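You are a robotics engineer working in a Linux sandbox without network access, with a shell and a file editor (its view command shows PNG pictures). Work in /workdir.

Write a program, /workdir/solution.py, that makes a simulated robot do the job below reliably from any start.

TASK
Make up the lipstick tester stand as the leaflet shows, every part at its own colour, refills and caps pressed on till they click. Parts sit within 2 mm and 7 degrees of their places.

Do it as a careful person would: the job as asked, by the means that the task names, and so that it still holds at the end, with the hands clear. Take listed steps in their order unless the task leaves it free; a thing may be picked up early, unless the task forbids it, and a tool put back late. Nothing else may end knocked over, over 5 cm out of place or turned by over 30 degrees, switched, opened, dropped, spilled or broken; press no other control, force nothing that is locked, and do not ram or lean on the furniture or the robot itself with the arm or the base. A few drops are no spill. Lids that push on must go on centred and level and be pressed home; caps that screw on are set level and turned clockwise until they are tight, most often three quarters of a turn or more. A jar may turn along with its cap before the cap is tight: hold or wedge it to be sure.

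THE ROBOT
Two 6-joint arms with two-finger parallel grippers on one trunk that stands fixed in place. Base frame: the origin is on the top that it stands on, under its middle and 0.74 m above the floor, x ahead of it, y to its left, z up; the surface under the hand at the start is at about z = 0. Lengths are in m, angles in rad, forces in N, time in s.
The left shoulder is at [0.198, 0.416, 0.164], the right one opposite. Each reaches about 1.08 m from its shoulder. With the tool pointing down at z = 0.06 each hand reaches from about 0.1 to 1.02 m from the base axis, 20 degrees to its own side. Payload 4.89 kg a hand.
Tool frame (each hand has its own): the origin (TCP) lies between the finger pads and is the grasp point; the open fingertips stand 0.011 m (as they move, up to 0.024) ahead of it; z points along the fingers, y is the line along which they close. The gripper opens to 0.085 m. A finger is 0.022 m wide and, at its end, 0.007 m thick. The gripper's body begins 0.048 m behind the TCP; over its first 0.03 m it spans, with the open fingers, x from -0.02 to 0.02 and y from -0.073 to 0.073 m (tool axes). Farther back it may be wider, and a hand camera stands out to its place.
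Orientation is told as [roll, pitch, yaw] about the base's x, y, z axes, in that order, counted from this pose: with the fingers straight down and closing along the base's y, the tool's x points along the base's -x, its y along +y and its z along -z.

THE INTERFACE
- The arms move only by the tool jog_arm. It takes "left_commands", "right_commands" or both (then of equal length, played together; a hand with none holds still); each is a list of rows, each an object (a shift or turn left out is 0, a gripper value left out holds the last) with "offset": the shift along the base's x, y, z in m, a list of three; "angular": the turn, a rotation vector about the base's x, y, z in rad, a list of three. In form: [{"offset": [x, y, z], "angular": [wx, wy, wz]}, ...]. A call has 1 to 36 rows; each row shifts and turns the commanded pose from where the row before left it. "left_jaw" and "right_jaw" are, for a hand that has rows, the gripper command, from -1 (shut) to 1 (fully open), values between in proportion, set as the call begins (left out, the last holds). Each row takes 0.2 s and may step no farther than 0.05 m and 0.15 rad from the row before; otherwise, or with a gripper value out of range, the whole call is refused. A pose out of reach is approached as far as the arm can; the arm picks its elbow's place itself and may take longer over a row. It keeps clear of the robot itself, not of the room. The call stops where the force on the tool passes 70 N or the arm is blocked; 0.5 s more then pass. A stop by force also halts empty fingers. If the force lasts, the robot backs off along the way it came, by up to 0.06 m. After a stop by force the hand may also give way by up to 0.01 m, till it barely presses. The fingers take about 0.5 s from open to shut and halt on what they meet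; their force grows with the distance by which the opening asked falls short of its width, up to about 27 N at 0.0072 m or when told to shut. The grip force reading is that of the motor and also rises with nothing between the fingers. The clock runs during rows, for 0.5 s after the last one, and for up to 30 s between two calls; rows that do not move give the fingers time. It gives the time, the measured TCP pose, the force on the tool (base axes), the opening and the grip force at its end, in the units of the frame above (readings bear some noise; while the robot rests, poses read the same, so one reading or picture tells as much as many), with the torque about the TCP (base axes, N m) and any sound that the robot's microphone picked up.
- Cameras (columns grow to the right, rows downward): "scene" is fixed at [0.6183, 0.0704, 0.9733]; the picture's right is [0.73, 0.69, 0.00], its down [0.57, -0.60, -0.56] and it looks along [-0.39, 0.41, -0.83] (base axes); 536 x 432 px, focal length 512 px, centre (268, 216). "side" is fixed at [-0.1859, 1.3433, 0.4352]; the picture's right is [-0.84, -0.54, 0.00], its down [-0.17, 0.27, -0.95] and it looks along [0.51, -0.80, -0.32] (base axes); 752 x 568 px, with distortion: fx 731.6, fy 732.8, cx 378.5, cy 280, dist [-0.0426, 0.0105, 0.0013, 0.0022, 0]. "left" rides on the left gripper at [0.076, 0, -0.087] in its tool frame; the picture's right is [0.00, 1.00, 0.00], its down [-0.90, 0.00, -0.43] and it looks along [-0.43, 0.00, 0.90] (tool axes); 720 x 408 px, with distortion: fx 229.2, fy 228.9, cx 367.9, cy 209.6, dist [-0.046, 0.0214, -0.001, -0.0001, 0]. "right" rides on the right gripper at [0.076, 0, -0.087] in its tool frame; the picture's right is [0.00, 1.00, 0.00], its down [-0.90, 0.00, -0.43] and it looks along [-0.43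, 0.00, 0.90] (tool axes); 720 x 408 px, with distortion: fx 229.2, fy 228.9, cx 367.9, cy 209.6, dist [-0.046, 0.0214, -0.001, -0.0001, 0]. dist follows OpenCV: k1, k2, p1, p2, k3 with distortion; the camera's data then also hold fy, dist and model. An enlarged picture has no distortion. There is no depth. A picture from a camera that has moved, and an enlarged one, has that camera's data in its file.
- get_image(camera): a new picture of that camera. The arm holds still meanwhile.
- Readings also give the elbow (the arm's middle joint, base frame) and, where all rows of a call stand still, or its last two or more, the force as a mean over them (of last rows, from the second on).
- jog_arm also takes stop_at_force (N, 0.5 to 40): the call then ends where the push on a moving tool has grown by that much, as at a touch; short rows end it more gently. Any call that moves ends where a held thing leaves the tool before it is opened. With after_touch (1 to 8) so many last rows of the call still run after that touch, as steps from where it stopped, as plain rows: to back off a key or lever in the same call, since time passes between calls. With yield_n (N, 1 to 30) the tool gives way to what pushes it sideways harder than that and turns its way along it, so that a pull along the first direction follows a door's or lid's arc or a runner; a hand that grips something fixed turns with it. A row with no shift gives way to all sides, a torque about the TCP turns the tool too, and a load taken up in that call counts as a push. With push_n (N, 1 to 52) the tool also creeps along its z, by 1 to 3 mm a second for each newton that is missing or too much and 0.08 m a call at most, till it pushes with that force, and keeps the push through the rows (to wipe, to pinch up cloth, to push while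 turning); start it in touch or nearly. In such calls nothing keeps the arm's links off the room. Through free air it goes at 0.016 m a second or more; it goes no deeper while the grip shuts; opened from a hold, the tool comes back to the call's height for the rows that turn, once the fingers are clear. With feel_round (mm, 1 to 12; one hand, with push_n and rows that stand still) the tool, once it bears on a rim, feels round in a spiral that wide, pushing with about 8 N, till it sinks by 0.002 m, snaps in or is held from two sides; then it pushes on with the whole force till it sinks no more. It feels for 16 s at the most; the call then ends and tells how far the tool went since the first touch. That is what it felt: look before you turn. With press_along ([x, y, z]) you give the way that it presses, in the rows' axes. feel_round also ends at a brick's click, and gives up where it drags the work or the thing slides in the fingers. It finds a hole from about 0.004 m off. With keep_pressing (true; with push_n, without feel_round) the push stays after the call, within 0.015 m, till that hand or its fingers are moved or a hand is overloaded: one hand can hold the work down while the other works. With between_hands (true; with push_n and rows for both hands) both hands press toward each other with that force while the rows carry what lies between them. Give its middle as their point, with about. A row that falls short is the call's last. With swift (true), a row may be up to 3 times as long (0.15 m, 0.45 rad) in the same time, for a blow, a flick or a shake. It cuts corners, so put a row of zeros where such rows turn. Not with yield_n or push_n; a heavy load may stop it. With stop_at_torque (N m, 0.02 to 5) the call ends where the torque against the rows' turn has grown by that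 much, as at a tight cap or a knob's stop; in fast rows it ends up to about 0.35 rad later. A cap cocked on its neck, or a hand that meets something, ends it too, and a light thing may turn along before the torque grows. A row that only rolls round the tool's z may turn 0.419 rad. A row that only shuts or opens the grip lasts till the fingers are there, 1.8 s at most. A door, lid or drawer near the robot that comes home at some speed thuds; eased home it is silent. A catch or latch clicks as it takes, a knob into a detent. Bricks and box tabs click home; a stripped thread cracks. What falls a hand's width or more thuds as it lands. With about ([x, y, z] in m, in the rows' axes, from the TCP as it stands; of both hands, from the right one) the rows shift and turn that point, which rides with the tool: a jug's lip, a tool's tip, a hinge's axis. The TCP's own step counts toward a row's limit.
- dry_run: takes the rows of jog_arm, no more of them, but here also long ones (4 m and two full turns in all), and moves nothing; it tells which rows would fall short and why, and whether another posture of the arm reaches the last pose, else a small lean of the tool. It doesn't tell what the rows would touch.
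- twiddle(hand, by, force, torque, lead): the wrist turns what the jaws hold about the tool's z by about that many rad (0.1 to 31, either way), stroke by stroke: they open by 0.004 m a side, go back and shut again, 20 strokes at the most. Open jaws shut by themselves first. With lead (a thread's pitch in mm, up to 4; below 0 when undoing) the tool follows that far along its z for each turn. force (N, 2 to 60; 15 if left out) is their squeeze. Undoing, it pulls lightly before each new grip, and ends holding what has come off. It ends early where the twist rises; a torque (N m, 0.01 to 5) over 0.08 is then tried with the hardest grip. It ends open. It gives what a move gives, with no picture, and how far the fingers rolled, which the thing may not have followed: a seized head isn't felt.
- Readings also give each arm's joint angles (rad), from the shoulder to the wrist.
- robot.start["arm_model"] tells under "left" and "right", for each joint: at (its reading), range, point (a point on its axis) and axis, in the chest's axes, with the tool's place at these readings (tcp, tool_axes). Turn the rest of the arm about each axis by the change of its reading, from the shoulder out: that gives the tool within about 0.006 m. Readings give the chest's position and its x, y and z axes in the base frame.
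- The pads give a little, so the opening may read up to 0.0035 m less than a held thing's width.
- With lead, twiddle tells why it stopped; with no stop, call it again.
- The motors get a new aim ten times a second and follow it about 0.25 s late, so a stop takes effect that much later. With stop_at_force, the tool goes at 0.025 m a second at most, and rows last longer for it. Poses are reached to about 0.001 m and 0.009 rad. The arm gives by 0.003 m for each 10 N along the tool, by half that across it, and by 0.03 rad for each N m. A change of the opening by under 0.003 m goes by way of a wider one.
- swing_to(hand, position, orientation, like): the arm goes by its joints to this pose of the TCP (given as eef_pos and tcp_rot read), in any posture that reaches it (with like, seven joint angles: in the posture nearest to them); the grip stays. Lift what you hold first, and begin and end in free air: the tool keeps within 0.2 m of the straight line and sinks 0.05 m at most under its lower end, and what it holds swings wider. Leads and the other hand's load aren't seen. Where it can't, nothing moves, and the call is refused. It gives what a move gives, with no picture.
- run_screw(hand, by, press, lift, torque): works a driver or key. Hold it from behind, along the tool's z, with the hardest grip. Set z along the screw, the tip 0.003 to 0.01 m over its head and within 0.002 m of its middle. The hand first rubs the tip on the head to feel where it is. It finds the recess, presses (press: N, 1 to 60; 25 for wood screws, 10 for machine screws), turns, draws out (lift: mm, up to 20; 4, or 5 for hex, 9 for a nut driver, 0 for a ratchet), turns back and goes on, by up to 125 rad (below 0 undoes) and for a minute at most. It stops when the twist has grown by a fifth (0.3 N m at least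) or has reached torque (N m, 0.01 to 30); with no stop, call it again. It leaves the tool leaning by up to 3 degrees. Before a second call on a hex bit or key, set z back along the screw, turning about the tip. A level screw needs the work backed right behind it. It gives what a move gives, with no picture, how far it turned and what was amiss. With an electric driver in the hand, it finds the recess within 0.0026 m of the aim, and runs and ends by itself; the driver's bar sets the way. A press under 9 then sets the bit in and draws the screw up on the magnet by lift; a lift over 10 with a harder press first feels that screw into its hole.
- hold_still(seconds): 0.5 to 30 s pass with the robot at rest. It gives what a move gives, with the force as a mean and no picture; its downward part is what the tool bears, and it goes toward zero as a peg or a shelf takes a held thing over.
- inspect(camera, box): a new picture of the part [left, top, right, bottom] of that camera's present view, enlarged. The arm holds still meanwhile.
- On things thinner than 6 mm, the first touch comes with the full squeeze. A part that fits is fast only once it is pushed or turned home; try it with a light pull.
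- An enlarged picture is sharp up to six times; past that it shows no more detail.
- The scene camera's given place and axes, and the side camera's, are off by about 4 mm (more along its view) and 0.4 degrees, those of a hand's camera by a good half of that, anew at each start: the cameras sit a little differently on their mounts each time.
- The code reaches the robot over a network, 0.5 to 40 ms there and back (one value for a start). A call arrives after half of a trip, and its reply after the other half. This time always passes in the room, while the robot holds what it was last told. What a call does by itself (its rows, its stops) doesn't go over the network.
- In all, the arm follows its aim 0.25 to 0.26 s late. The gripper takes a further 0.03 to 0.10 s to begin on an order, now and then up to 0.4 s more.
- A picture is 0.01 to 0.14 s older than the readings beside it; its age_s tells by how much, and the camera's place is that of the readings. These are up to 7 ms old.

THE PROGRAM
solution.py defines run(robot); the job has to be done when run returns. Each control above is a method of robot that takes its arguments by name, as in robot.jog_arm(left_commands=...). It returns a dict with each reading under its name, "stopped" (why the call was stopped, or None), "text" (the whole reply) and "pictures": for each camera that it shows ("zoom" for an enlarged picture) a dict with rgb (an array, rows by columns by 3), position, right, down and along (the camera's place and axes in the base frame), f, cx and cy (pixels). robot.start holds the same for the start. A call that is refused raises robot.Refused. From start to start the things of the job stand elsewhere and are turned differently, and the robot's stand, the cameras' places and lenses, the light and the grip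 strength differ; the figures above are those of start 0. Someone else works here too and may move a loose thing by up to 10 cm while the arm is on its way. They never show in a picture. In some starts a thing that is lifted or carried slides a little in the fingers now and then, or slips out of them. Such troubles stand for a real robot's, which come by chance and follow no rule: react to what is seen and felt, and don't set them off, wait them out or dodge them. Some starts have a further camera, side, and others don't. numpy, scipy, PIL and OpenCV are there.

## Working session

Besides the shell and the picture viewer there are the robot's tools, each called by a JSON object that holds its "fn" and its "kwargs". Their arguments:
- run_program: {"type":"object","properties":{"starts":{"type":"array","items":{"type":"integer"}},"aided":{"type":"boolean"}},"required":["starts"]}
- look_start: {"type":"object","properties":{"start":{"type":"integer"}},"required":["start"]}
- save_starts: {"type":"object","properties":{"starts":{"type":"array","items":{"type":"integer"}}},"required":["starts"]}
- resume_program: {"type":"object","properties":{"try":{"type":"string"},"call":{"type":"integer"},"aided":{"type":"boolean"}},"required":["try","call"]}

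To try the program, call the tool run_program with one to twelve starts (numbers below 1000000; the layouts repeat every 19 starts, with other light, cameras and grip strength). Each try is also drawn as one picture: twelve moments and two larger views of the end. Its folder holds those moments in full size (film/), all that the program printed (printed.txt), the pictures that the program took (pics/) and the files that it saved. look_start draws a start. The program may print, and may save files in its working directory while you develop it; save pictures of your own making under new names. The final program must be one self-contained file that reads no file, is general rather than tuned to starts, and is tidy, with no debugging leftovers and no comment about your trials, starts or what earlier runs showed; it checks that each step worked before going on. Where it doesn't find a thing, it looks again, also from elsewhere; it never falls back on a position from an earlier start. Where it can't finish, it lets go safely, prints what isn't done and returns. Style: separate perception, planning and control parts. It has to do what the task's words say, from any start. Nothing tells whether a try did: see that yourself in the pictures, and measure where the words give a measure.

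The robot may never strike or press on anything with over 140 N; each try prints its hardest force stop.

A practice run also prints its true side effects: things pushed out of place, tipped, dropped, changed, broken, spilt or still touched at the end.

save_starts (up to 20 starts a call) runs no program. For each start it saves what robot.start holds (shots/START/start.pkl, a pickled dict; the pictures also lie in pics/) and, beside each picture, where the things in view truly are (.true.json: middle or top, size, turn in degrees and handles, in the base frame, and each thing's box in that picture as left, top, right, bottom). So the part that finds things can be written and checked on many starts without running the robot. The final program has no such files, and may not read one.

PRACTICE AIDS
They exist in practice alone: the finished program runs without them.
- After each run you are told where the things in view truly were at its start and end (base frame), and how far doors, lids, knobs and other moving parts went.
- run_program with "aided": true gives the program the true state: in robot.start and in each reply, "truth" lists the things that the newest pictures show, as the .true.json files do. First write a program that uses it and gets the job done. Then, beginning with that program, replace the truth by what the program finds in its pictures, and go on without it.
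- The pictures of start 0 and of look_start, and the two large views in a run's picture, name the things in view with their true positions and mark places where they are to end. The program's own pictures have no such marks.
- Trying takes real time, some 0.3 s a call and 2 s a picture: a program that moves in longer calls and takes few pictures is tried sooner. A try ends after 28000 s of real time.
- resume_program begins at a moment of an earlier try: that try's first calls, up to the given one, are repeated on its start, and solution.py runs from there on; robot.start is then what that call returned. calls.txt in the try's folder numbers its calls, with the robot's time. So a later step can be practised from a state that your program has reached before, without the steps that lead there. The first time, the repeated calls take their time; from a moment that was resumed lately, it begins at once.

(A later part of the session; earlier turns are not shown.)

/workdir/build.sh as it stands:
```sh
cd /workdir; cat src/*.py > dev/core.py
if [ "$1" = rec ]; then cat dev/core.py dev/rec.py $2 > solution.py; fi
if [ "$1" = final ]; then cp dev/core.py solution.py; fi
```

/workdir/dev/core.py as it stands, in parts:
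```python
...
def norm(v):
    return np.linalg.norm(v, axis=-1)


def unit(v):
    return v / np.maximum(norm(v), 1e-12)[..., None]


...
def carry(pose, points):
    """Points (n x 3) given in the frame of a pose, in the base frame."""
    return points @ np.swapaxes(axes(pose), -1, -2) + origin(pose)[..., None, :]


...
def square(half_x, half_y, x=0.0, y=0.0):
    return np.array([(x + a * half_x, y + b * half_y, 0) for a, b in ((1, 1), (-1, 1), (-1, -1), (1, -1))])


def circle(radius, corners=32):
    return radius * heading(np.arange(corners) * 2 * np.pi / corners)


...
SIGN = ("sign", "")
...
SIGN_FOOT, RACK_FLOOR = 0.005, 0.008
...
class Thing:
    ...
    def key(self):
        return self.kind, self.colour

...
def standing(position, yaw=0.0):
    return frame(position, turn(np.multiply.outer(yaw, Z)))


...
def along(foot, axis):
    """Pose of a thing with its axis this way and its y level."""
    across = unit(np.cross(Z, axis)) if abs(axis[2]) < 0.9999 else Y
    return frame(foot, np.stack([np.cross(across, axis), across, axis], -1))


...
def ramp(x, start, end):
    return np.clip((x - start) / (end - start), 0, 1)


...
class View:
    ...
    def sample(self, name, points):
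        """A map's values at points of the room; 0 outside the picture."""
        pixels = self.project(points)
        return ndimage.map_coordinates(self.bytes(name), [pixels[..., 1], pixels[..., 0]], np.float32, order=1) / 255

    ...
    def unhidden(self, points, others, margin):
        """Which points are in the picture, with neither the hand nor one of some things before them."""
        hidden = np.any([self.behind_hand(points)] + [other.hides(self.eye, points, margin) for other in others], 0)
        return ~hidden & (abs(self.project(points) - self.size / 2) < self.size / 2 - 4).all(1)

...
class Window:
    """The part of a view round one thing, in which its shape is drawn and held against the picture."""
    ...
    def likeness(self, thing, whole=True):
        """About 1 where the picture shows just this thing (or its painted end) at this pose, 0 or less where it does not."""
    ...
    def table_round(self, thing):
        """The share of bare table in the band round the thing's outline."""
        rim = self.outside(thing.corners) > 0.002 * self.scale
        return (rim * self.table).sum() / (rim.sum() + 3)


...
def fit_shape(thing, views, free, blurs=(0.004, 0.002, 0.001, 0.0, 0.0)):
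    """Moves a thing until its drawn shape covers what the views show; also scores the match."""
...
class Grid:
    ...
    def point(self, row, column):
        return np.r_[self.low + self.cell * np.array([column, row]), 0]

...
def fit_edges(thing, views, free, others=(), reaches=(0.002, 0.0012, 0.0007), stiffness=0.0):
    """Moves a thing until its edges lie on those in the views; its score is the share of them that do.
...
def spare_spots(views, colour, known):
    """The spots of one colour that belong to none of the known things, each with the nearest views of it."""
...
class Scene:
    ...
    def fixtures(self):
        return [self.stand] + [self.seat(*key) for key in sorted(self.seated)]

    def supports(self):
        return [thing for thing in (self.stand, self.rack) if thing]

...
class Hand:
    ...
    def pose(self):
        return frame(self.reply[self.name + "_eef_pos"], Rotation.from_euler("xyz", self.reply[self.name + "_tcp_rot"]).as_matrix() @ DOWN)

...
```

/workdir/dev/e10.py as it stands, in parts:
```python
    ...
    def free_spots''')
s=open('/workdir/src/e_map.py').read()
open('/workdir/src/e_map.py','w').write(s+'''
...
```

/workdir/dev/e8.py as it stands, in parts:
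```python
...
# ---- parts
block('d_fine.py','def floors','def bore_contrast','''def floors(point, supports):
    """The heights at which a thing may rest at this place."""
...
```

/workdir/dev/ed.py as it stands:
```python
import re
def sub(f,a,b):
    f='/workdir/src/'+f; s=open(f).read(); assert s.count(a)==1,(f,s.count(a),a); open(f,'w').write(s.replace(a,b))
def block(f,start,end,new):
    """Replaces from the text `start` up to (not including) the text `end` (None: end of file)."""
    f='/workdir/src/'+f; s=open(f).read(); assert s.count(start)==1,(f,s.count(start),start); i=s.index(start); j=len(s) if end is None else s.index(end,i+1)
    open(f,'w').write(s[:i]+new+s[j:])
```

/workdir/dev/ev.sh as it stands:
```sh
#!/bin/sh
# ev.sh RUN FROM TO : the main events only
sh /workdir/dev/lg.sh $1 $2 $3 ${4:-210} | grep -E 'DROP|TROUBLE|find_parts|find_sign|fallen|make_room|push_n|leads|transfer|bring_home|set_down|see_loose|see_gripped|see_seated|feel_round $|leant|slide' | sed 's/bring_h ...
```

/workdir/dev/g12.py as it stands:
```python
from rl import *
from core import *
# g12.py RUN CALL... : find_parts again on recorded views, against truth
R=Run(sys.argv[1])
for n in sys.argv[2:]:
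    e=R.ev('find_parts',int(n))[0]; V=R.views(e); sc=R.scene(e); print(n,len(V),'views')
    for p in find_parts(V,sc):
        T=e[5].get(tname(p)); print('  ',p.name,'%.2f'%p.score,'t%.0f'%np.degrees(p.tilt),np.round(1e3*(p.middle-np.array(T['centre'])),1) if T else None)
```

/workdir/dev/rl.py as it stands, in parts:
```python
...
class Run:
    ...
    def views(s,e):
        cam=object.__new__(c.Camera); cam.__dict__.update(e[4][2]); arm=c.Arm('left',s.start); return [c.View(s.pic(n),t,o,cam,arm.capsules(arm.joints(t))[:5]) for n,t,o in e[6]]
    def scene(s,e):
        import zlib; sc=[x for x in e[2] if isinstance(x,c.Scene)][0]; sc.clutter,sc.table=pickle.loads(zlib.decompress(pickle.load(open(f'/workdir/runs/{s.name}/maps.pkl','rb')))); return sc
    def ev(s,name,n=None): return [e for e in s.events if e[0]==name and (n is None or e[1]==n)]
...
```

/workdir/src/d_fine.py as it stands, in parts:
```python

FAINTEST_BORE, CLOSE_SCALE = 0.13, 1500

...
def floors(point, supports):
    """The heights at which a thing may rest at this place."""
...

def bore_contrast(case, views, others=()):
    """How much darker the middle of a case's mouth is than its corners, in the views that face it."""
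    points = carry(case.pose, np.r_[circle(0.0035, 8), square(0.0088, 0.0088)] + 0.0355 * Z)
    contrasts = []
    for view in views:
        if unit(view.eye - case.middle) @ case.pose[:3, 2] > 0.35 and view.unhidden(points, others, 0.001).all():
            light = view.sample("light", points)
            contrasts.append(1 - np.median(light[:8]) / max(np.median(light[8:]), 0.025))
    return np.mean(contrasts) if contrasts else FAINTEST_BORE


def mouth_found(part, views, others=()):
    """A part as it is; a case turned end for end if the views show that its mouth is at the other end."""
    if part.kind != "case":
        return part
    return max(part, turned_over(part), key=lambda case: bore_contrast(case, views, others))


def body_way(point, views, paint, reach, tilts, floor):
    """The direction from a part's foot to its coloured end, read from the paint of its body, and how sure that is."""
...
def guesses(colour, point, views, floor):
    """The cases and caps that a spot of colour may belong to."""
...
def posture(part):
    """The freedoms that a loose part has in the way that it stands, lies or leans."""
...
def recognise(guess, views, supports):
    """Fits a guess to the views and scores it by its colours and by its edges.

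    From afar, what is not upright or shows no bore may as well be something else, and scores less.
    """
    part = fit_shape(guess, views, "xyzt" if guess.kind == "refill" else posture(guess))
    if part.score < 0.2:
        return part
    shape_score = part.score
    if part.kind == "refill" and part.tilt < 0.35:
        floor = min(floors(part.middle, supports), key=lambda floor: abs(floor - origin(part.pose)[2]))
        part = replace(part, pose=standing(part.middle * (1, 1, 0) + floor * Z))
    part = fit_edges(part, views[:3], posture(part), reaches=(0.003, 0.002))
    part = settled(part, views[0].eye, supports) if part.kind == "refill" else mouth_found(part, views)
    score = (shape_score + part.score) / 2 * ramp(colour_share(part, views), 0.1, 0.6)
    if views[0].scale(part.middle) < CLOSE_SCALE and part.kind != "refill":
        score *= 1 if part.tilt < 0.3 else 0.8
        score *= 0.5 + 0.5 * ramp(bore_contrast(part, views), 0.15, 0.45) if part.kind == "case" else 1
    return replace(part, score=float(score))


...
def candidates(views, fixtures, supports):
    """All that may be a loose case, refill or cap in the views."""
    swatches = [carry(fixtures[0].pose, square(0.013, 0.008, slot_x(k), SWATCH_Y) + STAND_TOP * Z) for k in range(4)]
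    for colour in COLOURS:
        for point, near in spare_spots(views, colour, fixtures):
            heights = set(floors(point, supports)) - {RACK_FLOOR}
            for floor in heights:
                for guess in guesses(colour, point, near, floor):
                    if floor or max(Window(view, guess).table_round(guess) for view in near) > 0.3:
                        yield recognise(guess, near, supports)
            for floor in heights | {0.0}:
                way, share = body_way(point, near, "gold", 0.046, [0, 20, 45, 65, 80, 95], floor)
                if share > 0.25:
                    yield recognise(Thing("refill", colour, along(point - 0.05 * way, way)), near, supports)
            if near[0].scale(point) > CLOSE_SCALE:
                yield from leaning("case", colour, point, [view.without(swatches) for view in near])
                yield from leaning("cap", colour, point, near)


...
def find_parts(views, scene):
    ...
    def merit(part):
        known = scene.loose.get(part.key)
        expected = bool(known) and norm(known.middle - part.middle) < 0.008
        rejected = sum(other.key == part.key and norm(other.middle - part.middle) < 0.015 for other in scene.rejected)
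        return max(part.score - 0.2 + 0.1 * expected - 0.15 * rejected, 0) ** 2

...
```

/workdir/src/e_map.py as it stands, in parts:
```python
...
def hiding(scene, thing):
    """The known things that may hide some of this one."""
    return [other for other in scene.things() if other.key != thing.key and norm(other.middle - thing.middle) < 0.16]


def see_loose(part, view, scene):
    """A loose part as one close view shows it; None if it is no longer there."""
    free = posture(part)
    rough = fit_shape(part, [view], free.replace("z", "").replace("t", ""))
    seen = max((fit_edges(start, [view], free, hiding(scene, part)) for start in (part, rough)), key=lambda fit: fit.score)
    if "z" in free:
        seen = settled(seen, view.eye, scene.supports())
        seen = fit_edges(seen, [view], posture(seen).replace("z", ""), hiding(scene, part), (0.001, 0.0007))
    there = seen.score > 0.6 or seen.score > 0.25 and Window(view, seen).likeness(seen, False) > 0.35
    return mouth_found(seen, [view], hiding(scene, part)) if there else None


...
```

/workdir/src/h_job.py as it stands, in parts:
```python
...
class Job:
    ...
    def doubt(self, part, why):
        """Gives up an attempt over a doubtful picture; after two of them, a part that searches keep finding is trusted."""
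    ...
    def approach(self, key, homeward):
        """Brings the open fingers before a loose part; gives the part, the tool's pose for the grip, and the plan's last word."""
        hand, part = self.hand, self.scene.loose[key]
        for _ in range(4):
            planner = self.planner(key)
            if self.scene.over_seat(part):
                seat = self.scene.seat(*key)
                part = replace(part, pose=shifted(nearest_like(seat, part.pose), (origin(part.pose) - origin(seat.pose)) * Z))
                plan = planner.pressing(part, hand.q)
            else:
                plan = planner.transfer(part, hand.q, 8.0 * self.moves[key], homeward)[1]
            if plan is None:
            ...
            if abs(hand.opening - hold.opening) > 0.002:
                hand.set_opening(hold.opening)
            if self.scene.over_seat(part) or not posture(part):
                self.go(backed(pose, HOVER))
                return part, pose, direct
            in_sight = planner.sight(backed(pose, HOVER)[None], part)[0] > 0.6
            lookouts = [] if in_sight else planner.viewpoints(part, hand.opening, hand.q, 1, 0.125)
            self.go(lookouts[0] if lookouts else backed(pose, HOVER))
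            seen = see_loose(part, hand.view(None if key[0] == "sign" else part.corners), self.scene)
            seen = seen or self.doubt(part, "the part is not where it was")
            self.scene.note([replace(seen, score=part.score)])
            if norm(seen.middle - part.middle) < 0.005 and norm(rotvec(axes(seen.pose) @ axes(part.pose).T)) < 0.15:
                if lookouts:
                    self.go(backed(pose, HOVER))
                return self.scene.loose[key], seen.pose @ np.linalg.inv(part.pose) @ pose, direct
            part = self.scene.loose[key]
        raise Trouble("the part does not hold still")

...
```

```bash
cd /workdir/dev; cat > /tmp/e.py <<'EOF'
import sys; sys.path.insert(0,'/workdir/dev')
from ed import *
block('d_fine.py','def bore_contrast','def mouth_found','''def bore_contrast(case, views, others=()):
    """How much darker the darkest of a case's mouth is than its rim, in the views that face it."""
    points = carry(case.pose, np.r_[circle(0.003, 8), circle(0.006, 12), circle(0.0088, 12), square(0.0085, 0.0085)] + 0.0355 * Z)
    contrasts = []
    for view in views:
        if unit(view.eye - case.middle) @ case.pose[:3, 2] > 0.3 and view.unhidden(points, others, 0.001).all():
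            light = view.sample("light", points)
            contrasts.append(1 - np.percentile(light[:20], 15) / max(np.percentile(light[20:], 60), 0.025))
    return np.mean(contrasts) if contrasts else FAINTEST_BORE


''')
sub('d_fine.py','FAINTEST_BORE, CLOSE_SCALE = 0.13, 1500','FAINTEST_BORE, CLOSE_SCALE = 0.19, 1500')
sub('d_fine.py','ramp(bore_contrast(part, views), 0.15, 0.45)','ramp(bore_contrast(part, views), 0.2, 0.5)')
sub('e_map.py','''def see_loose(part, view, scene):
    """A loose part as one close view shows it; None if it is no longer there."""
    free = posture(part)
''','''def see_loose(part, view, scene, earlier=()):
    """A loose part as one close view shows it; None if it is no longer there. Earlier views help to tell its ends apart."""
    free = posture(part)
''')
sub('e_map.py','return mouth_found(seen, [view], hiding(scene, part)) if there else None','return mouth_found(seen, [view, *earlier], hiding(scene, part)) if there else None')
sub('h_job.py','''        hand, part = self.hand, self.scene.loose[key]
        for _ in range(4):''','''        hand, part, views = self.hand, self.scene.loose[key], []
        for _ in range(4):''')
sub('h_job.py','''            seen = see_loose(part, hand.view(None if key[0] == "sign" else part.corners), self.scene)
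            seen = seen or self.doubt(part, "the part is not where it was")
''','''            views.append(hand.view(None if key == SIGN else part.corners))
            seen = see_loose(part, views[-1], self.scene, views[:-1]) or self.doubt(part, "the part is not where it was")
''')
EOF
python /tmp/e.py; cd ..; sh build.sh; cd dev; cat rec.py | head -120; cat p1.py; export OMP_NUM_THREADS=1; python g11.py 024_start113 221 "pink refill"
```

```text
# ---- practice recorder
import pickle, time as _time, traceback
LOG, CALLS, TRUTH, EVENTS = [], [], {}, []
def _tn(t): return {'case':'%s lipstick case','cap':'%s-topped cap','refill':'%s lipstick refill','sign':'%scream header sign','stand':'%sblack tester stand'}[t.kind]%t.colour
def _f(v, k=1000, d=1): return '(' + ' '.join(('%.' + str(d) + 'f') % (k * x) for x in v) + ')'
def _log(*a, loud=False):
    line = '#%d %.0fs ' % (len(CALLS), next((x[2]['time'] for x in CALLS[::-1] if 'time' in x[2]), 0)) + ' '.join(map(str, a)); LOG.append(line)
    if loud: print(line)
class _Rec:
    def __init__(self, robot): self.robot, self.start, self.Refused = robot, robot.start, robot.Refused
    def __getattr__(self, name):
        def call(**k):
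            r = getattr(self.robot, name)(**k); s = dict(r)
            s['pictures'] = {c: dict(p, rgb=cv2.imencode('.jpg', p['rgb'], [cv2.IMWRITE_JPEG_QUALITY, 98, cv2.IMWRITE_JPEG_SAMPLING_FACTOR, cv2.IMWRITE_JPEG_SAMPLING_FACTOR_444])[1]) for c, p in (r.get('pictures') or {}).items()}
            CALLS.append((name, k, s))
            for t in r.get('truth', []) or []: TRUTH[t['name']] = t
            if name == 'jog_arm' and (r['stopped'] or r.get('heard') or 'stop_at_force' in k or 'push_n' in k):
                _log('  jog', {a: b for a, b in k.items() if 'commands' not in a}, _f(r['left_eef_pos']), 'F', _f(r['left_force'], 1), 'w%.1f' % (1e3 * r['left_gripper_width']), r.get('heard') or '', (r['stopped'] or '').replace('stopped in row', 'STOP').replace('(left hand): ', '').replace('the force on the tool changed by as much as was asked', 'touch').split(';')[0][:110], [x for x in r if ' ' in x and 'joint' not in x and 'chest' not in x and 'stop' not in x] or '')
            return r
        return call
def _err(t):
    T = TRUTH.get(_tn(t))
    return 'err ' + _f(t.middle - T['centre']) + ' tilt %.0f/%d' % (np.degrees(t.tilt), T['tilt']) if T else ''
def _watch(name, show):
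    fn = globals()[name]
    def w(*a, **k):
        r = fn(*a, **k); _log(' ', name, show(r, *a))
        views = [x for y in a for x in (y if isinstance(y, list) else [y]) if isinstance(x, View)]
        if views:
            EVENTS.append((name, len(CALLS), [replace(x, clutter=None, table=None, loose=dict(x.loose), seated=set(x.seated)) if isinstance(x, Scene) else None if isinstance(x, (View, list)) else x for x in a],
                       r, (views[0].tool, views[0].opening, dict(vars(views[0].camera))), dict(TRUTH), [(v.call, v.tool, v.opening) for v in views]))
        return r
    globals()[name] = w
_vinit = View.__init__
def _vi(self, *a): _vinit(self, *a); self.call = len(CALLS)
View.__init__ = _vi
def _d(r, t): return 'None' if r is None else '%s s%.2f d%s a%s %s' % (r.name, r.score, _f(r.middle - t.middle), _f(rotvec(axes(r.pose) @ axes(t.pose).T), 57.3), _err(r))
for n in ('see_loose', 'see_held', 'see_gripped'): _watch(n, lambda r, p, *a: _d(r, p))
_watch('see_stand', lambda r, v, s, *a: 'same' if r is s.stand else _d(r, s.stand)); _watch('locate_stand', lambda r, v, s: _d(r, s.stand))
_watch('see_seated', lambda r, k, v, s: '%d %s' % (len(v), _d(r, s.seat(*k))))
_ps = lambda ps: '; '.join('%s %.2f %s' % (p.name, p.score, _err(p) or _f(p.middle, 1, 3) + ' t%.0f' % np.degrees(p.tilt)) for p in ps if p)
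_watch('find_parts', lambda r, *a: _ps(r)); _watch('find_sign', lambda r, *a: _ps([r])); _watch('find_fallen_sign', lambda r, v, *a: '%d views ' % len(v) + _ps([r]) + (' at ' + _f(r.middle, 1, 3) + ' up %.0f' % np.degrees(bearing(r.pose[:3, 2])) if r else ''))
def _method(cls, name, show=None, loud=False):
    fn = getattr(cls, name)
    def w(self, *a, **k):
        if not show: _log(name, [x for x in a if isinstance(x, tuple)] or '', loud=loud)
        r = fn(self, *a, **k)
        if show: _log(' ', name, show(self, r, *a))
        return r
    setattr(cls, name, w)
for n in ('bring_home', 'line_up', 'press_home', 'release', 'review', 'stand_views', 'find_stand_again', 'set_down', 'search', 'slide_sign', 'make_room'): _method(Job, n)
_method(Hand, 'feel_round', loud=True)
_method(Planner, 'transfer', lambda s, r, p, *a: 'c%.1f' % r[0] + (' lean %.0f doubt %.1f direct %s' % (r[1][1].lean, r[1][1].doubt, r[1][2]) if r[1] else ''))
def _surveyed(s, r):
    import zlib; pickle.dump(zlib.compress(pickle.dumps((s.scene.clutter, s.scene.table))), open('maps.pkl', 'wb'))
    return 'cam %s %s' % (_f(s.hand.camera.offset - s.hand.camera.told), _f(s.hand.camera.twist))
_method(Job, 'first_survey', _surveyed)
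def _tinit(self, *a): Exception.__init__(self, *a); _log('TROUBLE', *a, loud=sum('TROUBLE' in l for l in LOG) < 5)
Trouble.__init__ = _tinit
_run = run
def run(robot):
    t0 = _time.process_time()
    try: _run(_Rec(robot))
    except Exception: print(traceback.format_exc()[-900:])
    finally:
        import resource; _log('end cpu %.0f rss %d' % (_time.process_time() - t0, resource.getrusage(0).ru_maxrss // 1024), loud=True); open('log.txt', 'w').write('\n'.join(LOG) + '\n')
        def plain(x):
            if isinstance(x, (Thing, Scene)): return (type(x).__name__, {k: plain(v) for k, v in vars(x).items()})
            if isinstance(x, dict): return {k: plain(v) for k, v in x.items()}
            return type(x)(plain(v) for v in x) if isinstance(x, (list, tuple)) else x
        pickle.dump(dict(calls=CALLS, events=plain(EVENTS), start=dict(robot.start)), open('rec.pkl', 'wb'))
_watch('leads', lambda r, k, v, s: ' '.join(_f(origin(x.pose)[:2], 1, 3) for x in r[:6]) + ' | true ' + str([(TRUTH[n]['centre'], TRUTH[n]['tilt']) for n in TRUTH if n == _tn(Thing(*k, None))]))

_eh = Job.empty_hand
def _empty(self):
    import sys
    if not isinstance(sys.exc_info()[1], Trouble) or sys.exc_info()[1].__cause__: _log('FAULT', traceback.format_exc()[-700:], loud=True)
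    _eh(self)
Job.empty_hand = _empty
from lib import *
from core import *
import time
for s in map(int,sys.argv[1:]):
    t0=time.time(); D,cam,V,stand,cols,parts,sign=perceive(s); T=D['truth']
    bias=stand.middle-T['black tester stand']['centre']
    false=[]; got={}
    for p in parts+[sign]:
        t=T[tname(p)]; e=(p.middle-t['centre']-bias)*1000
        if norm(e)<8 and abs(np.degrees(p.tilt)-t['tilt'])<15: got[p.name]=(p.score,norm(e),p,t)
        else: false.append('%s %.2f %s t%.0f'%(p.name,p.score,p.middle.round(2),np.degrees(p.tilt)))
    miss=[n for n in [f'{c} {k}' for c in COLOURS for k in('case','cap','refill')]+['sign'] if n not in got]
    ks=lambda k:[v for n,v in got.items() if n.endswith(k)] or [(0,0)]
    print(s,'%.0fs'%(time.time()-t0),' '.join('%s %.2f/%.1f'%(k,min(v[0] for v in ks(k)),max(v[1] for v in ks(k))) for k in('case','cap','refill','sign')),
      'bore %.2f'%min(bore_contrast(v[2],best_views(V,v[2].middle)) for v in ks('case')),'yaw',max(abs(round(np.degrees(wrap(bearing(v[2].pose[:3,0])-np.radians(v[3]['yaw']),np.pi/2)))) for v in ks('case')),[(round(np.degrees(v[2].tilt)),v[3]['tilt']) for v in ks('refill') if v[2].tilt>.06 or v[3]['tilt']],'MISS' if miss else '',miss or '',false,flush=True)
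{'name': 'pink lipstick refill', 'centre': [0.306, 0.361, 0.039], 'size': [0.021, 0.021, 0.063], 'yaw': -75.0, 'tilt': 0, 'foot_top_z': [0.008, 0.071]} rack [0.2757 0.378  0.014 ] gain [0.0083 0.0082 0.0082]
spot [0.306 0.362 0.058] 3 {'red': 1.3, 'orange': 0.0, 'pink': 18.0, 'purple': 0.0} [0.028, 0.008]
   0.028 case 0.16 [-0.  2.  7.] t0
   0.028 case 0.13 [0.7 1.7 7. ] t0
   0.028 case 0.14 [-0.5  1.9  7. ] t0
```

View /workdir/v/a.png

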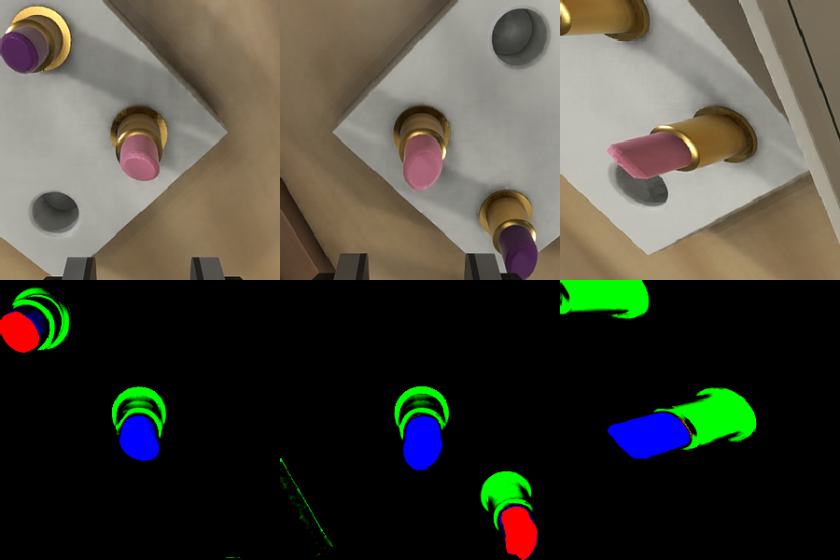

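```bash
cd /workdir/dev; cat > /tmp/e.py <<'EOF'
import sys; sys.path.insert(0,'/workdir/dev')
from ed import *
sub('d_fine.py','''            heights = set(floors(point, supports)) - {RACK_FLOOR}
            for floor in heights:
                for guess in guesses(colour, point, near, floor):
                    if floor or max(Window(view, guess).table_round(guess) for view in near) > 0.3:
                        yield recognise(guess, near, supports)
            for floor in heights | {0.0}:
                way, share = body_way(point, near, "gold", 0.046, [0, 20, 45, 65, 80, 95], floor)
                if share > 0.25:
                    yield recognise(Thing("refill", colour, along(point - 0.05 * way, way)), near, supports)
''','''            heights = set(floors(point, supports))
            for floor in heights - {RACK_FLOOR}:
                for guess in guesses(colour, point, near, floor):
                    if floor or max(Window(view, guess).table_round(guess) for view in near) > 0.3:
                        yield recognise(guess, near, supports)
            for floor in heights | {0.0}:
                way, share = body_way(point, near, "gold", 0.046, [0, 20, 45, 65, 80, 95], floor)
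                if floor == RACK_FLOOR and abs(point[2] - floor - 0.05) < 0.015:
                    yield recognise(Thing("refill", colour, standing(point * (1, 1, 0) + floor * Z)), near, supports)
                elif share > 0.25:
                    yield recognise(Thing("refill", colour, along(point - 0.05 * way, way)), near, supports)
''')
EOF
python /tmp/e.py; cd ..; sh build.sh; cd dev; export OMP_NUM_THREADS=1; python g12.py 024_start113 31 221 373| grep -E 'views|refill'; (python p1.py 0 1 2 3 4 5 6 7 8 9 > /tmp/p1a.txt &  python p1.py 10 11 12 13 14 15 16 17 18 > /tmp/p1b.txt; wait); cat /tmp/p1a.txt /tmp/p1b.txt
```

```text
31 15 views
   orange refill 0.72 t97 [-0.5  0.6  0.4]
   red refill 0.69 t0 [ 0.3 -1.1  0.5]
   purple refill 0.52 t2 [-0.  -0.1  0.8]
   pink refill 0.46 t4 [-1.1  0.5  1. ]
221 3 views
   purple refill 0.61 t1 [ 0.4 -0.7  0.6]
373 3 views
   pink refill 0.67 t1 [0.4 0.4 0.6]
   purple refill 0.61 t1 [ 0.2 -0.3  0.7]
0 6s case 0.63/0.7 cap 0.58/0.8 refill 0.59/1.0 sign 0.91/0.8 bore 0.65 yaw 1 [(97, 98)]   []
1 6s case 0.49/1.8 cap 0.47/1.5 refill 0.42/1.0 sign 0.68/1.1 bore 0.55 yaw 3 []   []
2 7s case 0.67/0.8 cap 0.63/1.1 refill 0.61/1.3 sign 0.75/1.2 bore 0.64 yaw 1 []   []
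3 6s case 0.59/1.0 cap 0.58/1.1 refill 0.56/1.5 sign 0.67/1.5 bore 0.67 yaw 1 []   []
4 6s case 0.61/0.6 cap 0.62/0.8 refill 0.60/2.5 sign 0.89/0.7 bore 0.56 yaw 1 [(6, 6)]   []
5 6s case 0.55/1.1 cap 0.54/1.1 refill 0.50/1.2 sign 0.50/0.7 bore 0.64 yaw 3 []   []
6 7s case 0.63/1.0 cap 0.62/1.2 refill 0.49/1.4 sign 0.80/0.9 bore 0.67 yaw 4 [(97, 97)]   []
7 7s case 0.64/1.5 cap 0.60/1.6 refill 0.61/1.3 sign 0.88/0.8 bore 0.66 yaw 1 []   []
8 7s case 0.50/0.8 cap 0.54/0.8 refill 0.45/1.2 sign 0.80/1.1 bore 0.64 yaw 1 [(97, 96)]   []
9 6s case 0.68/1.2 cap 0.59/1.1 refill 0.44/2.4 sign 0.71/1.8 bore 0.60 yaw 2 [(3, 0)]   []
10 7s case 0.56/1.0 cap 0.52/0.4 refill 0.42/3.2 sign 0.91/1.4 bore 0.50 yaw 3 [(97, 98)]   []
11 7s case 0.48/1.0 cap 0.55/0.7 refill 0.52/1.5 sign 0.84/1.7 bore 0.63 yaw 3 []   []
12 7s case 0.71/0.9 cap 0.58/1.1 refill 0.54/1.5 sign 0.78/0.8 bore 0.67 yaw 4 [(67, 68)]   []
13 6s case 0.57/1.1 cap 0.59/1.5 refill 0.50/1.7 sign 0.87/0.5 bore 0.55 yaw 4 []   []
14 7s case 0.58/1.4 cap 0.59/0.6 refill 0.54/0.9 sign 0.73/2.3 bore 0.62 yaw 2 []   []
15 6s case 0.70/0.7 cap 0.63/1.0 refill 0.57/1.9 sign 0.78/0.4 bore 0.72 yaw 2 []   []
16 7s case 0.70/1.3 cap 0.60/1.0 refill 0.56/1.3 sign 0.82/0.7 bore 0.69 yaw 2 [(4, 4)]   []
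17 7s case 0.62/1.3 cap 0.53/1.9 refill 0.46/1.4 sign 0.83/1.1 bore 0.59 yaw 3 []   []
18 7s case 0.60/1.2 cap 0.58/1.4 refill 0.42/2.7 sign 0.78/1.4 bore 0.64 yaw 2 [(97, 97)]   []
```

```bash
cd /workdir/dev; export OMP_NUM_THREADS=1; cat > g17.py <<'EOF'
from rl import *
from core import *
R=Run('024_start113'); e=R.ev('find_parts',221)[0]; V=R.views(e); sc=R.scene(e); c0=np.array([0.306, 0.361, 0.039])
for point,near in spare_spots(V,'pink',sc.fixtures()):
    print(point.round(3),len(near),floors(point,sc.supports()))
    if norm(point-c0)<0.05:
        g=Thing('refill','pink',standing(point*(1,1,0)+RACK_FLOOR*Z))
        p=fit_shape(g,near,'xyzt'); print(p.score,p.middle-c0,np.degrees(p.tilt),[Window(v,g).likeness(g) for v in near])
        p=fit_shape(g,near,'xy'); print(p.score,p.middle-c0,np.degrees(p.tilt))
        r=recognise(g,near,sc.supports()); print(r.score,r.middle-c0,np.degrees(r.tilt))
        r=fit_edges(g,near,'xyzt',sc.supports()); print(r.score,r.middle-c0,np.degrees(r.tilt))
EOF
python g17.py; sed -n 145,290p ../src/c_see.py
```

```text
[0.306 0.362 0.058] 3 [0.028, 0.008]
0.6009056733274959 [-0.0005  0.0005  0.0015] 1.3958328561622915 [np.float64(0.562362830114731), np.float64(0.5994048404302555), np.float64(0.6063388464644947)]
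0.6033045572696202 [-0.0001  0.0005  0.0005] 0.0
0.6367340683937073 [-0.0003  0.0003  0.0005] 0.3315581924449876
0.7510096588674701 [-0.0004  0.0001 -0.    ] 0.4093742803781438
        """The middle pixels of the patches of one colour."""
        if colour not in self.found:
            mask = cv2.morphologyEx(np.uint8(self[colour] > 0.5), cv2.MORPH_OPEN, np.ones((3, 3), np.uint8))
            _, _, stats, middles = cv2.connectedComponentsWithStats(mask)
            self.found[colour] = middles[1:][stats[1:, 4] >= 12]
        return self.found[colour]


class Window:
    """The part of a view round one thing, in which its shape is drawn and held against the picture."""

    def __init__(self, view, thing, margin=0.008):
        self.view, self.scale = view, view.scale(thing.middle)
        pixels = view.project(thing.corners)
        low = np.clip(pixels.min(0) - margin * self.scale, 0, view.size - 2).astype(int)
        high = np.clip(pixels.max(0) + margin * self.scale, low + 2, view.size).astype(int)
        self.step = max(1.0, np.sqrt(np.prod(high - low)) / 45)
        count = np.maximum((high - low) / self.step, 1).astype(int)
        xs, ys = (a + (np.arange(n) + 0.5) * (b - a) / n - 0.5 for a, b, n in zip(low, high, count))
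        self.pixels = np.stack(np.meshgrid(xs, ys), -1).reshape(-1, 2)

        def cut(name):
            part = np.float32(view.bytes(name)[low[1]:high[1], low[0]:high[0]]) / 255
            return cv2.resize(part, count.tolist(), interpolation=cv2.INTER_AREA).ravel()
        self.table, self.open = cut("table"), cut("open")
        self.seen = {s.side: cut(thing.colour if s.side == "colour" else s.side) for s in SHAPES[thing.kind] if s.side != "clear"}
        self.weight = np.sqrt(np.clip(sum(self.seen.values()) + self.table, 0.2 * self.open, 1))

    def outside(self, points):
        """Signed distance of each pixel from the outline of a convex solid, in pixels."""
        hull = cv2.convexHull(np.float32(self.view.project(points)))[:, 0]
        sides = np.roll(hull, -1, 0) - hull
        normals = unit(np.stack([sides[:, 1], -sides[:, 0]], -1))
        return (self.pixels @ normals.T - dot(hull, normals)).max(1)

    def draw(self, kind, pose, blur):
        """How much of each pixel each paint covers."""
        solids = [(carry(pose, solid.points), solid.side) for solid in SHAPES[kind]]
        solids.sort(key=lambda solid: -abs((solid[0].mean(0) - self.view.eye) @ pose[:3, 2]))
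        cover = {paint: 0.0 for _, paint in solids}
        for points, paint in solids:
            inside = np.clip(0.5 - self.outside(points) / (1.5 * self.step + blur * self.scale), 0, 1)
            cover = {p: c * (1 - inside) + inside * (p == paint) for p, c in cover.items()}
        return cover

    def mismatch(self, kind, pose, blur):
        cover = self.draw(kind, pose, blur)
        terms = [self.weight * (cover[paint] - seen) * (0.6 if paint == "gold" else 1) for paint, seen in self.seen.items()]
        return np.concatenate(terms + [0.4 * self.table * cover.get("clear", 0)])

    def likeness(self, thing, whole=True):
        """About 1 where the picture shows just this thing (or its painted end) at this pose, 0 or less where it does not."""
        cover = self.draw(thing.kind, thing.pose, 0)
        seen = dict(self.seen, clear=1 - np.maximum(self.table, sum(self.seen.values())))
        end = SHAPES[thing.kind][-1]
        filled = {paint: (c * seen[paint]).sum() / ((c * np.maximum(self.open, seen[paint])).sum() + 3) for paint, c in cover.items()}
        rim = band(self.outside(carry(thing.pose, end.points)) / self.scale, 0.0015, 0.005, 0.0005)
        spill = (rim * seen[end.side]).sum() / (rim.sum() + 3)
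        return (0.3 * filled[end.side] + 0.7 * min(filled.values()) if whole else filled[end.side]) - spill

    def table_round(self, thing):
        """The share of bare table in the band round the thing's outline."""
        rim = self.outside(thing.corners) > 0.002 * self.scale
        return (rim * self.table).sum() / (rim.sum() + 3)


def nudged(thing, change):
    """The thing's pose after a shift and a turn about its middle (six numbers)."""
    spin = cv2.Rodrigues(change[3:])[0]
    return frame(thing.middle + change[:3] + spin @ (origin(thing.pose) - thing.middle), spin @ axes(thing.pose))


def freedoms(thing, names):
    """Unit moves of about a millimetre: along x, y and z, round the upright (w), the thing's two tilts (t) and its spin (s)."""
    arm = 0.07 if thing.kind in ("sign", "stand", "rack") else 0.025
    moves = {"x": [np.r_[X, 0 * X]], "y": [np.r_[Y, 0 * X]], "z": [np.r_[Z, 0 * X]],
             "w": [np.r_[0 * X, Z / arm]], "t": [np.r_[0 * X, thing.pose[:3, k] / arm] for k in (0, 1)],
             "s": [np.r_[0 * X, thing.pose[:3, 2] / (arm / 2)]]}
    return 0.001 * np.array([move for name in names for move in moves[name]])


def fit_shape(thing, views, free, blurs=(0.004, 0.002, 0.001, 0.0, 0.0)):
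    """Moves a thing until its drawn shape covers what the views show; also scores the match."""
    windows = [Window(view, thing) for view in views]
    for blur in blurs:
        moves = freedoms(thing, free) if isinstance(free, str) else free
        errors = np.array([np.concatenate([w.mismatch(thing.kind, nudged(thing, move), blur) for w in windows])
                           for move in [0 * moves[0], *(0.3 * moves)]])
        slope = (errors[1:] - errors[0]) / 0.3
        square = slope @ slope.T
        step = -np.linalg.solve(square + (0.01 * np.trace(square) / len(moves) + 1e-6) * np.eye(len(moves)), slope @ errors[0])
        thing = replace(thing, pose=nudged(thing, np.clip(1.3 * step, -4, 4) @ moves))
    scores = sorted((w.likeness(thing) for w in windows), reverse=True)
    return replace(thing, score=float(np.mean(scores[:max(2, len(scores) - 2)])))


def colour_spots(views, colour):
    """Points in the room at which patches of one colour from several views meet, each with those views."""
    owner = np.concatenate([np.full(len(v.patches(colour)), k) for k, v in enumerate(views)])
    rays = np.concatenate([v.rays(v.patches(colour)) for v in views])
    eyes = np.array([v.eye for v in views])[owner]
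    a, b = np.triu_indices(len(rays), 1)
    cross = np.cross(rays[a], rays[b])
    reach = dot(np.cross(eyes[b] - eyes[a], rays[b]), cross) / np.maximum(dot(cross, cross), 1e-9)
    points = eyes[a] + reach[:, None] * rays[a]
    good = (norm(cross) > 0.2) & (abs(dot(eyes[b] - eyes[a], unit(cross))) < 0.007) & (reach > 0.08) & (abs(points[:, 2] - 0.05) < 0.055)
    points, pairs = points[good], np.c_[a, b][good]
    votes = np.clip(1.5 - norm(np.cross(points[:, None] - eyes, rays)) / 0.007, 0, 1)
    unused, spots = np.ones(len(rays), bool), []
    while unused[pairs].all(1).any():
        best = np.argmax((votes @ unused) * unused[pairs].all(1))
        used = np.union1d(np.flatnonzero((votes[best] > 0.3) & unused), pairs[best])
        across = np.eye(3) - rays[used, :, None] * rays[used, None, :]
        point = np.linalg.solve(across.sum(0), np.einsum("nij,nj->i", across, eyes[used]))
        spots.append((point, sorted({views[k] for k in owner[used]}, key=lambda v: norm(v.eye - point))))
        unused[used] = False
    return spots


def best_views(views, point, count=5):
    """The nearest views that have a free sight of a point."""
    return sorted((v for v in views if v.shows(point)), key=lambda v: -v.scale(point))[:count]


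def swatch_middles(pose):
    return carry(pose, np.array([(slot_x(k), SWATCH_Y, STAND_TOP) for k in range(4)]))


def stand_likeness(poses, views, colours=None):
    """How well the views show the stand, with its row of swatches on a dark top, at each of these poses."""
    inner = np.array([square(0.008, 0.004, slot_x(k), SWATCH_Y) + STAND_TOP * Z for k in range(4)])
    gaps = np.array([(slot_x(k - 0.5), SWATCH_Y, STAND_TOP) for k in range(5)])
    top = np.array([(x, y, STAND_TOP) for x in np.linspace(-0.09, 0.09, 5) for y in (-0.01, 0.015, 0.044)])
    scores = []
    for view in views:
        swatches = np.mean([view.sample(colours[k] if colours else "any", carry(poses, inner[k])).mean(-1) for k in range(4)], 0)
        wrong = view.sample("any", carry(poses, gaps)).mean(-1) + view.sample("table", carry(poses, top)).mean(-1)
        scores.append(swatches - wrong)
    return np.sort(scores, 0)[-4:].mean(0)


def find_stand(views, colours=None):
    """The stand, and the colours of its swatches from one end to the other."""
    poses = []
    for view in views:
        marks = [(colour, point) for colour in COLOURS for point in view.on_level(view.patches(colour), STAND_TOP)]
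```

```bash
cd /workdir/dev; export OMP_NUM_THREADS=1; cat > /tmp/e.py <<'EOF'
import sys; sys.path.insert(0,'/workdir/dev')
from ed import *
sub('d_fine.py','norm(other.middle - part.middle) < 0.015 for other in scene.rejected','norm(np.subtract(other.ends, part.ends)).max() < 0.015 for other in scene.rejected')
EOF
python /tmp/e.py; sed -i 's/seated=set(x.seated))/seated=set(x.seated), rejected=list(x.rejected))/' rec.py; cd ..; sh build.sh; cd dev;  python g12.py 024_start113 221| grep -E 'views|refill'; sh ev.sh 024_start110 150 260 | cut -c1-220; for r in 110 111 114 116 117; do grep -h -E 'leant|see_seated.*sign' ../runs/024_start$r/log.txt | cut -c1-150; done; cat k_lean.py
```

```text
221 3 views
   pink refill 0.64 t0 [-0.3  0.3  0.5]
   purple refill 0.61 t1 [ 0.4 -0.7  0.6]
#151 241s find_parts orange refill 0.70 err (-0.8 0.5 0.5) t0/0; pink cap 0.69 err (-0.4 -0.3 0.0) tilt 0/0; pink refill 0.68 err (-0.8 0.6 0.5) tilt 0/0; orange cap 0.63 err (0.4 0.1 0.0) tilt 0/0; purple refi
#157 265s see_seated 3 None
#157 265s leads (0.155 0.273) (0.666 0.700) (0.685 0.480) (0.485 0.589) (0.489 0.441) (0.581 0.076) | true [([0.155, 0.272, 0.039], 0)]
#163 284s find_parts red cap 0.37 err (-158.5 -498.0 30.1) t74/0; red refill 0.32 err (6.1 -8.9 4.7) tilt 48/0
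#163 284s transfer c3.7 lean 60 doubt 0.1 direct True
#166 292s see_loose red refill s0.45 d(-0.3 1.5 3.3) err (5.9 -7.4 8.0) t41/0
#171 299s see_gripped red refill s0.66 d(0.8 0.9 -3.2) err (6.5 -7.9 4.8) t31/2
#184 319s feel_round 
#185 324s jog {'push_n': 8, 'feel_round': 5, 'press_along': [0, 0, -1]} (207.6 633.9 85.1) F (-0.4 1.1 1.9) w12.2 STOP 3 it sank and bears again, or is held from two sides ['left_mean force', 'right_mean force'
#198 345s feel_round 
#199 362s jog {'push_n': 8, 'feel_round': 5, 'press_along': [0, 0, -1]} (207.1 634.3 73.6) F (-0.7 0.4 1.2) w12.2 STOP 3 it sank and bears again, or is held from two sides ['left_mean force', 'right_mean force'
#203 369s set_down 
#216 397s see_seated 3 orange case s0.80 d(0.1 0.7 0.6) err (-0.2 0.4 0.6) t0/0
#216 397s see_seated 3 pink case s0.93 d(0.3 0.2 0.7) err (0.1 -0.0 0.7) t0/0
#216 397s see_seated 3 purple case s0.79 d(0.7 -0.1 0.8) err (-0.4 0.8 0.8) t0/0
#216 397s see_seated 3 red case s0.71 d(0.1 -0.4 0.4) err (-0.4 0.2 0.4) t0/0
#216 397s TROUBLE the part does not go in
#216 397s >> [('refill', 'red')]
#216 397s transfer c0.4 lean 0 doubt 0.0 direct True
#219 404s see_loose None
#219 404s TROUBLE the part is not where it was
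#219 404s >> [('refill', 'red')]
#227 426s find_parts orange refill 0.83 err (-0.0 0.4 0.5) t0/0; pink cap 0.76 err (-0.1 -0.0 0.0) tilt 0/0; red refill 0.71 err (-0.3 -0.2 0.4) tilt 97/97; purple refill 0.67 err (0.1 0.0 0.5) tilt 0/0; purple
#227 426s transfer c6.3 lean 75 doubt 1.0 direct True
#229 435s see_loose red refill s0.94 d(0.4 -0.3 0.0) err (0.1 -0.5 0.4) t97/97
#234 441s see_gripped red refill s0.80 d(-0.0 0.1 -0.0) err (0.1 -0.3 -0.6) t97/96
#454 839s leant
#464 856s   see_seated 3 sign s0.61 d(-2.4 -1.7 1.1) a(1.8 -2.7 -0.0) err (-0.4 -0.1 1.1) tilt 3/4
#482 882s   see_seated 3 sign s0.81 d(-0.2 -0.5 -0.8) a(-0.0 0.0 -0.0) err (0.1 -0.6 -0.8) tilt 0/0
#488 897s   see_seated 3 sign s0.78 d(-0.1 -0.2 -0.2) a(-0.0 0.1 -0.0) err (0.0 -0.5 -0.2) tilt 0/0
#302 498s leant
#312 513s   see_seated 3 sign s0.78 d(1.1 2.9 0.2) a(-3.6 0.8 0.0) err (-0.2 0.4 0.2) tilt 4/4
#330 543s   see_seated 3 sign s0.74 d(0.2 0.2 0.2) a(0.1 -0.0 0.0) err (-0.0 0.4 0.2) tilt 0/0
#336 556s   see_seated 3 sign s0.87 d(0.4 -0.2 0.6) a(0.0 -0.0 0.0) err (0.3 0.3 0.6) tilt 0/0
#423 770s leant
#433 787s   see_seated 3 sign s0.89 d(-2.8 0.2 -0.1) a(-0.9 -3.6 -0.0) err (0.5 0.1 -0.1) tilt 4/4
#451 814s   see_seated 3 sign s0.94 d(-2.1 0.0 -0.1) a(-0.7 -2.8 0.0) err (0.0 -0.1 -0.1) tilt 3/3
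#469 843s   see_seated 3 sign s0.92 d(0.1 -0.2 -0.3) a(-0.0 -0.1 0.0) err (0.3 -0.3 -0.3) tilt 0/0
#475 857s   see_seated 3 sign s0.91 d(0.1 -0.2 -0.2) a(-0.0 -0.1 0.0) err (0.2 -0.4 -0.2) tilt 0/0
#322 534s leant
#332 549s   see_seated 3 sign s0.93 d(2.8 -1.5 0.2) a(2.4 2.8 0.0) err (-0.2 -0.5 0.2) tilt 4/4
#350 579s   see_seated 3 sign s0.93 d(0.9 0.4 0.3) a(0.2 0.2 -0.0) err (-0.4 -0.2 0.3) tilt 0/0
#356 592s   see_seated 3 sign s0.89 d(0.8 0.5 0.1) a(0.1 0.1 -0.0) err (-0.5 -0.3 0.1) tilt 0/0
#316 528s leant
#326 540s   see_seated 3 sign s0.55 d(-2.8 0.1 0.2) a(0.6 -2.4 -0.0) err (0.8 -0.4 0.2) tilt 2/4
#344 566s   see_seated 3 sign s0.92 d(-0.2 0.6 0.5) a(0.1 -0.3 -0.0) err (0.4 0.1 0.5) tilt 0/0
#350 579s   see_seated 3 sign s0.84 d(-0.3 0.7 0.8) a(0.1 -0.5 0.0) err (0.4 0.1 0.8) tilt 1/0

_rel = Job.release
def _lean_release(self):
    if self.held.key == SIGN and not self.__dict__.get('_leant'):
        self._leant = True; c = self.carried; spin = frame(origin(c.pose)) @ frame(0 * X, turn(0.065 * np.random.choice([-1, 1]) * c.pose[:3, 0])) @ frame(-origin(c.pose))
        self.hand.shift_to(spin @ self.hand.aim, 2 * CREEP); _log('leant')
    _rel(self)
Job.release = _lean_release
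```

```bash
cd /workdir; sh build.sh rec
```

```text
(no output)
```

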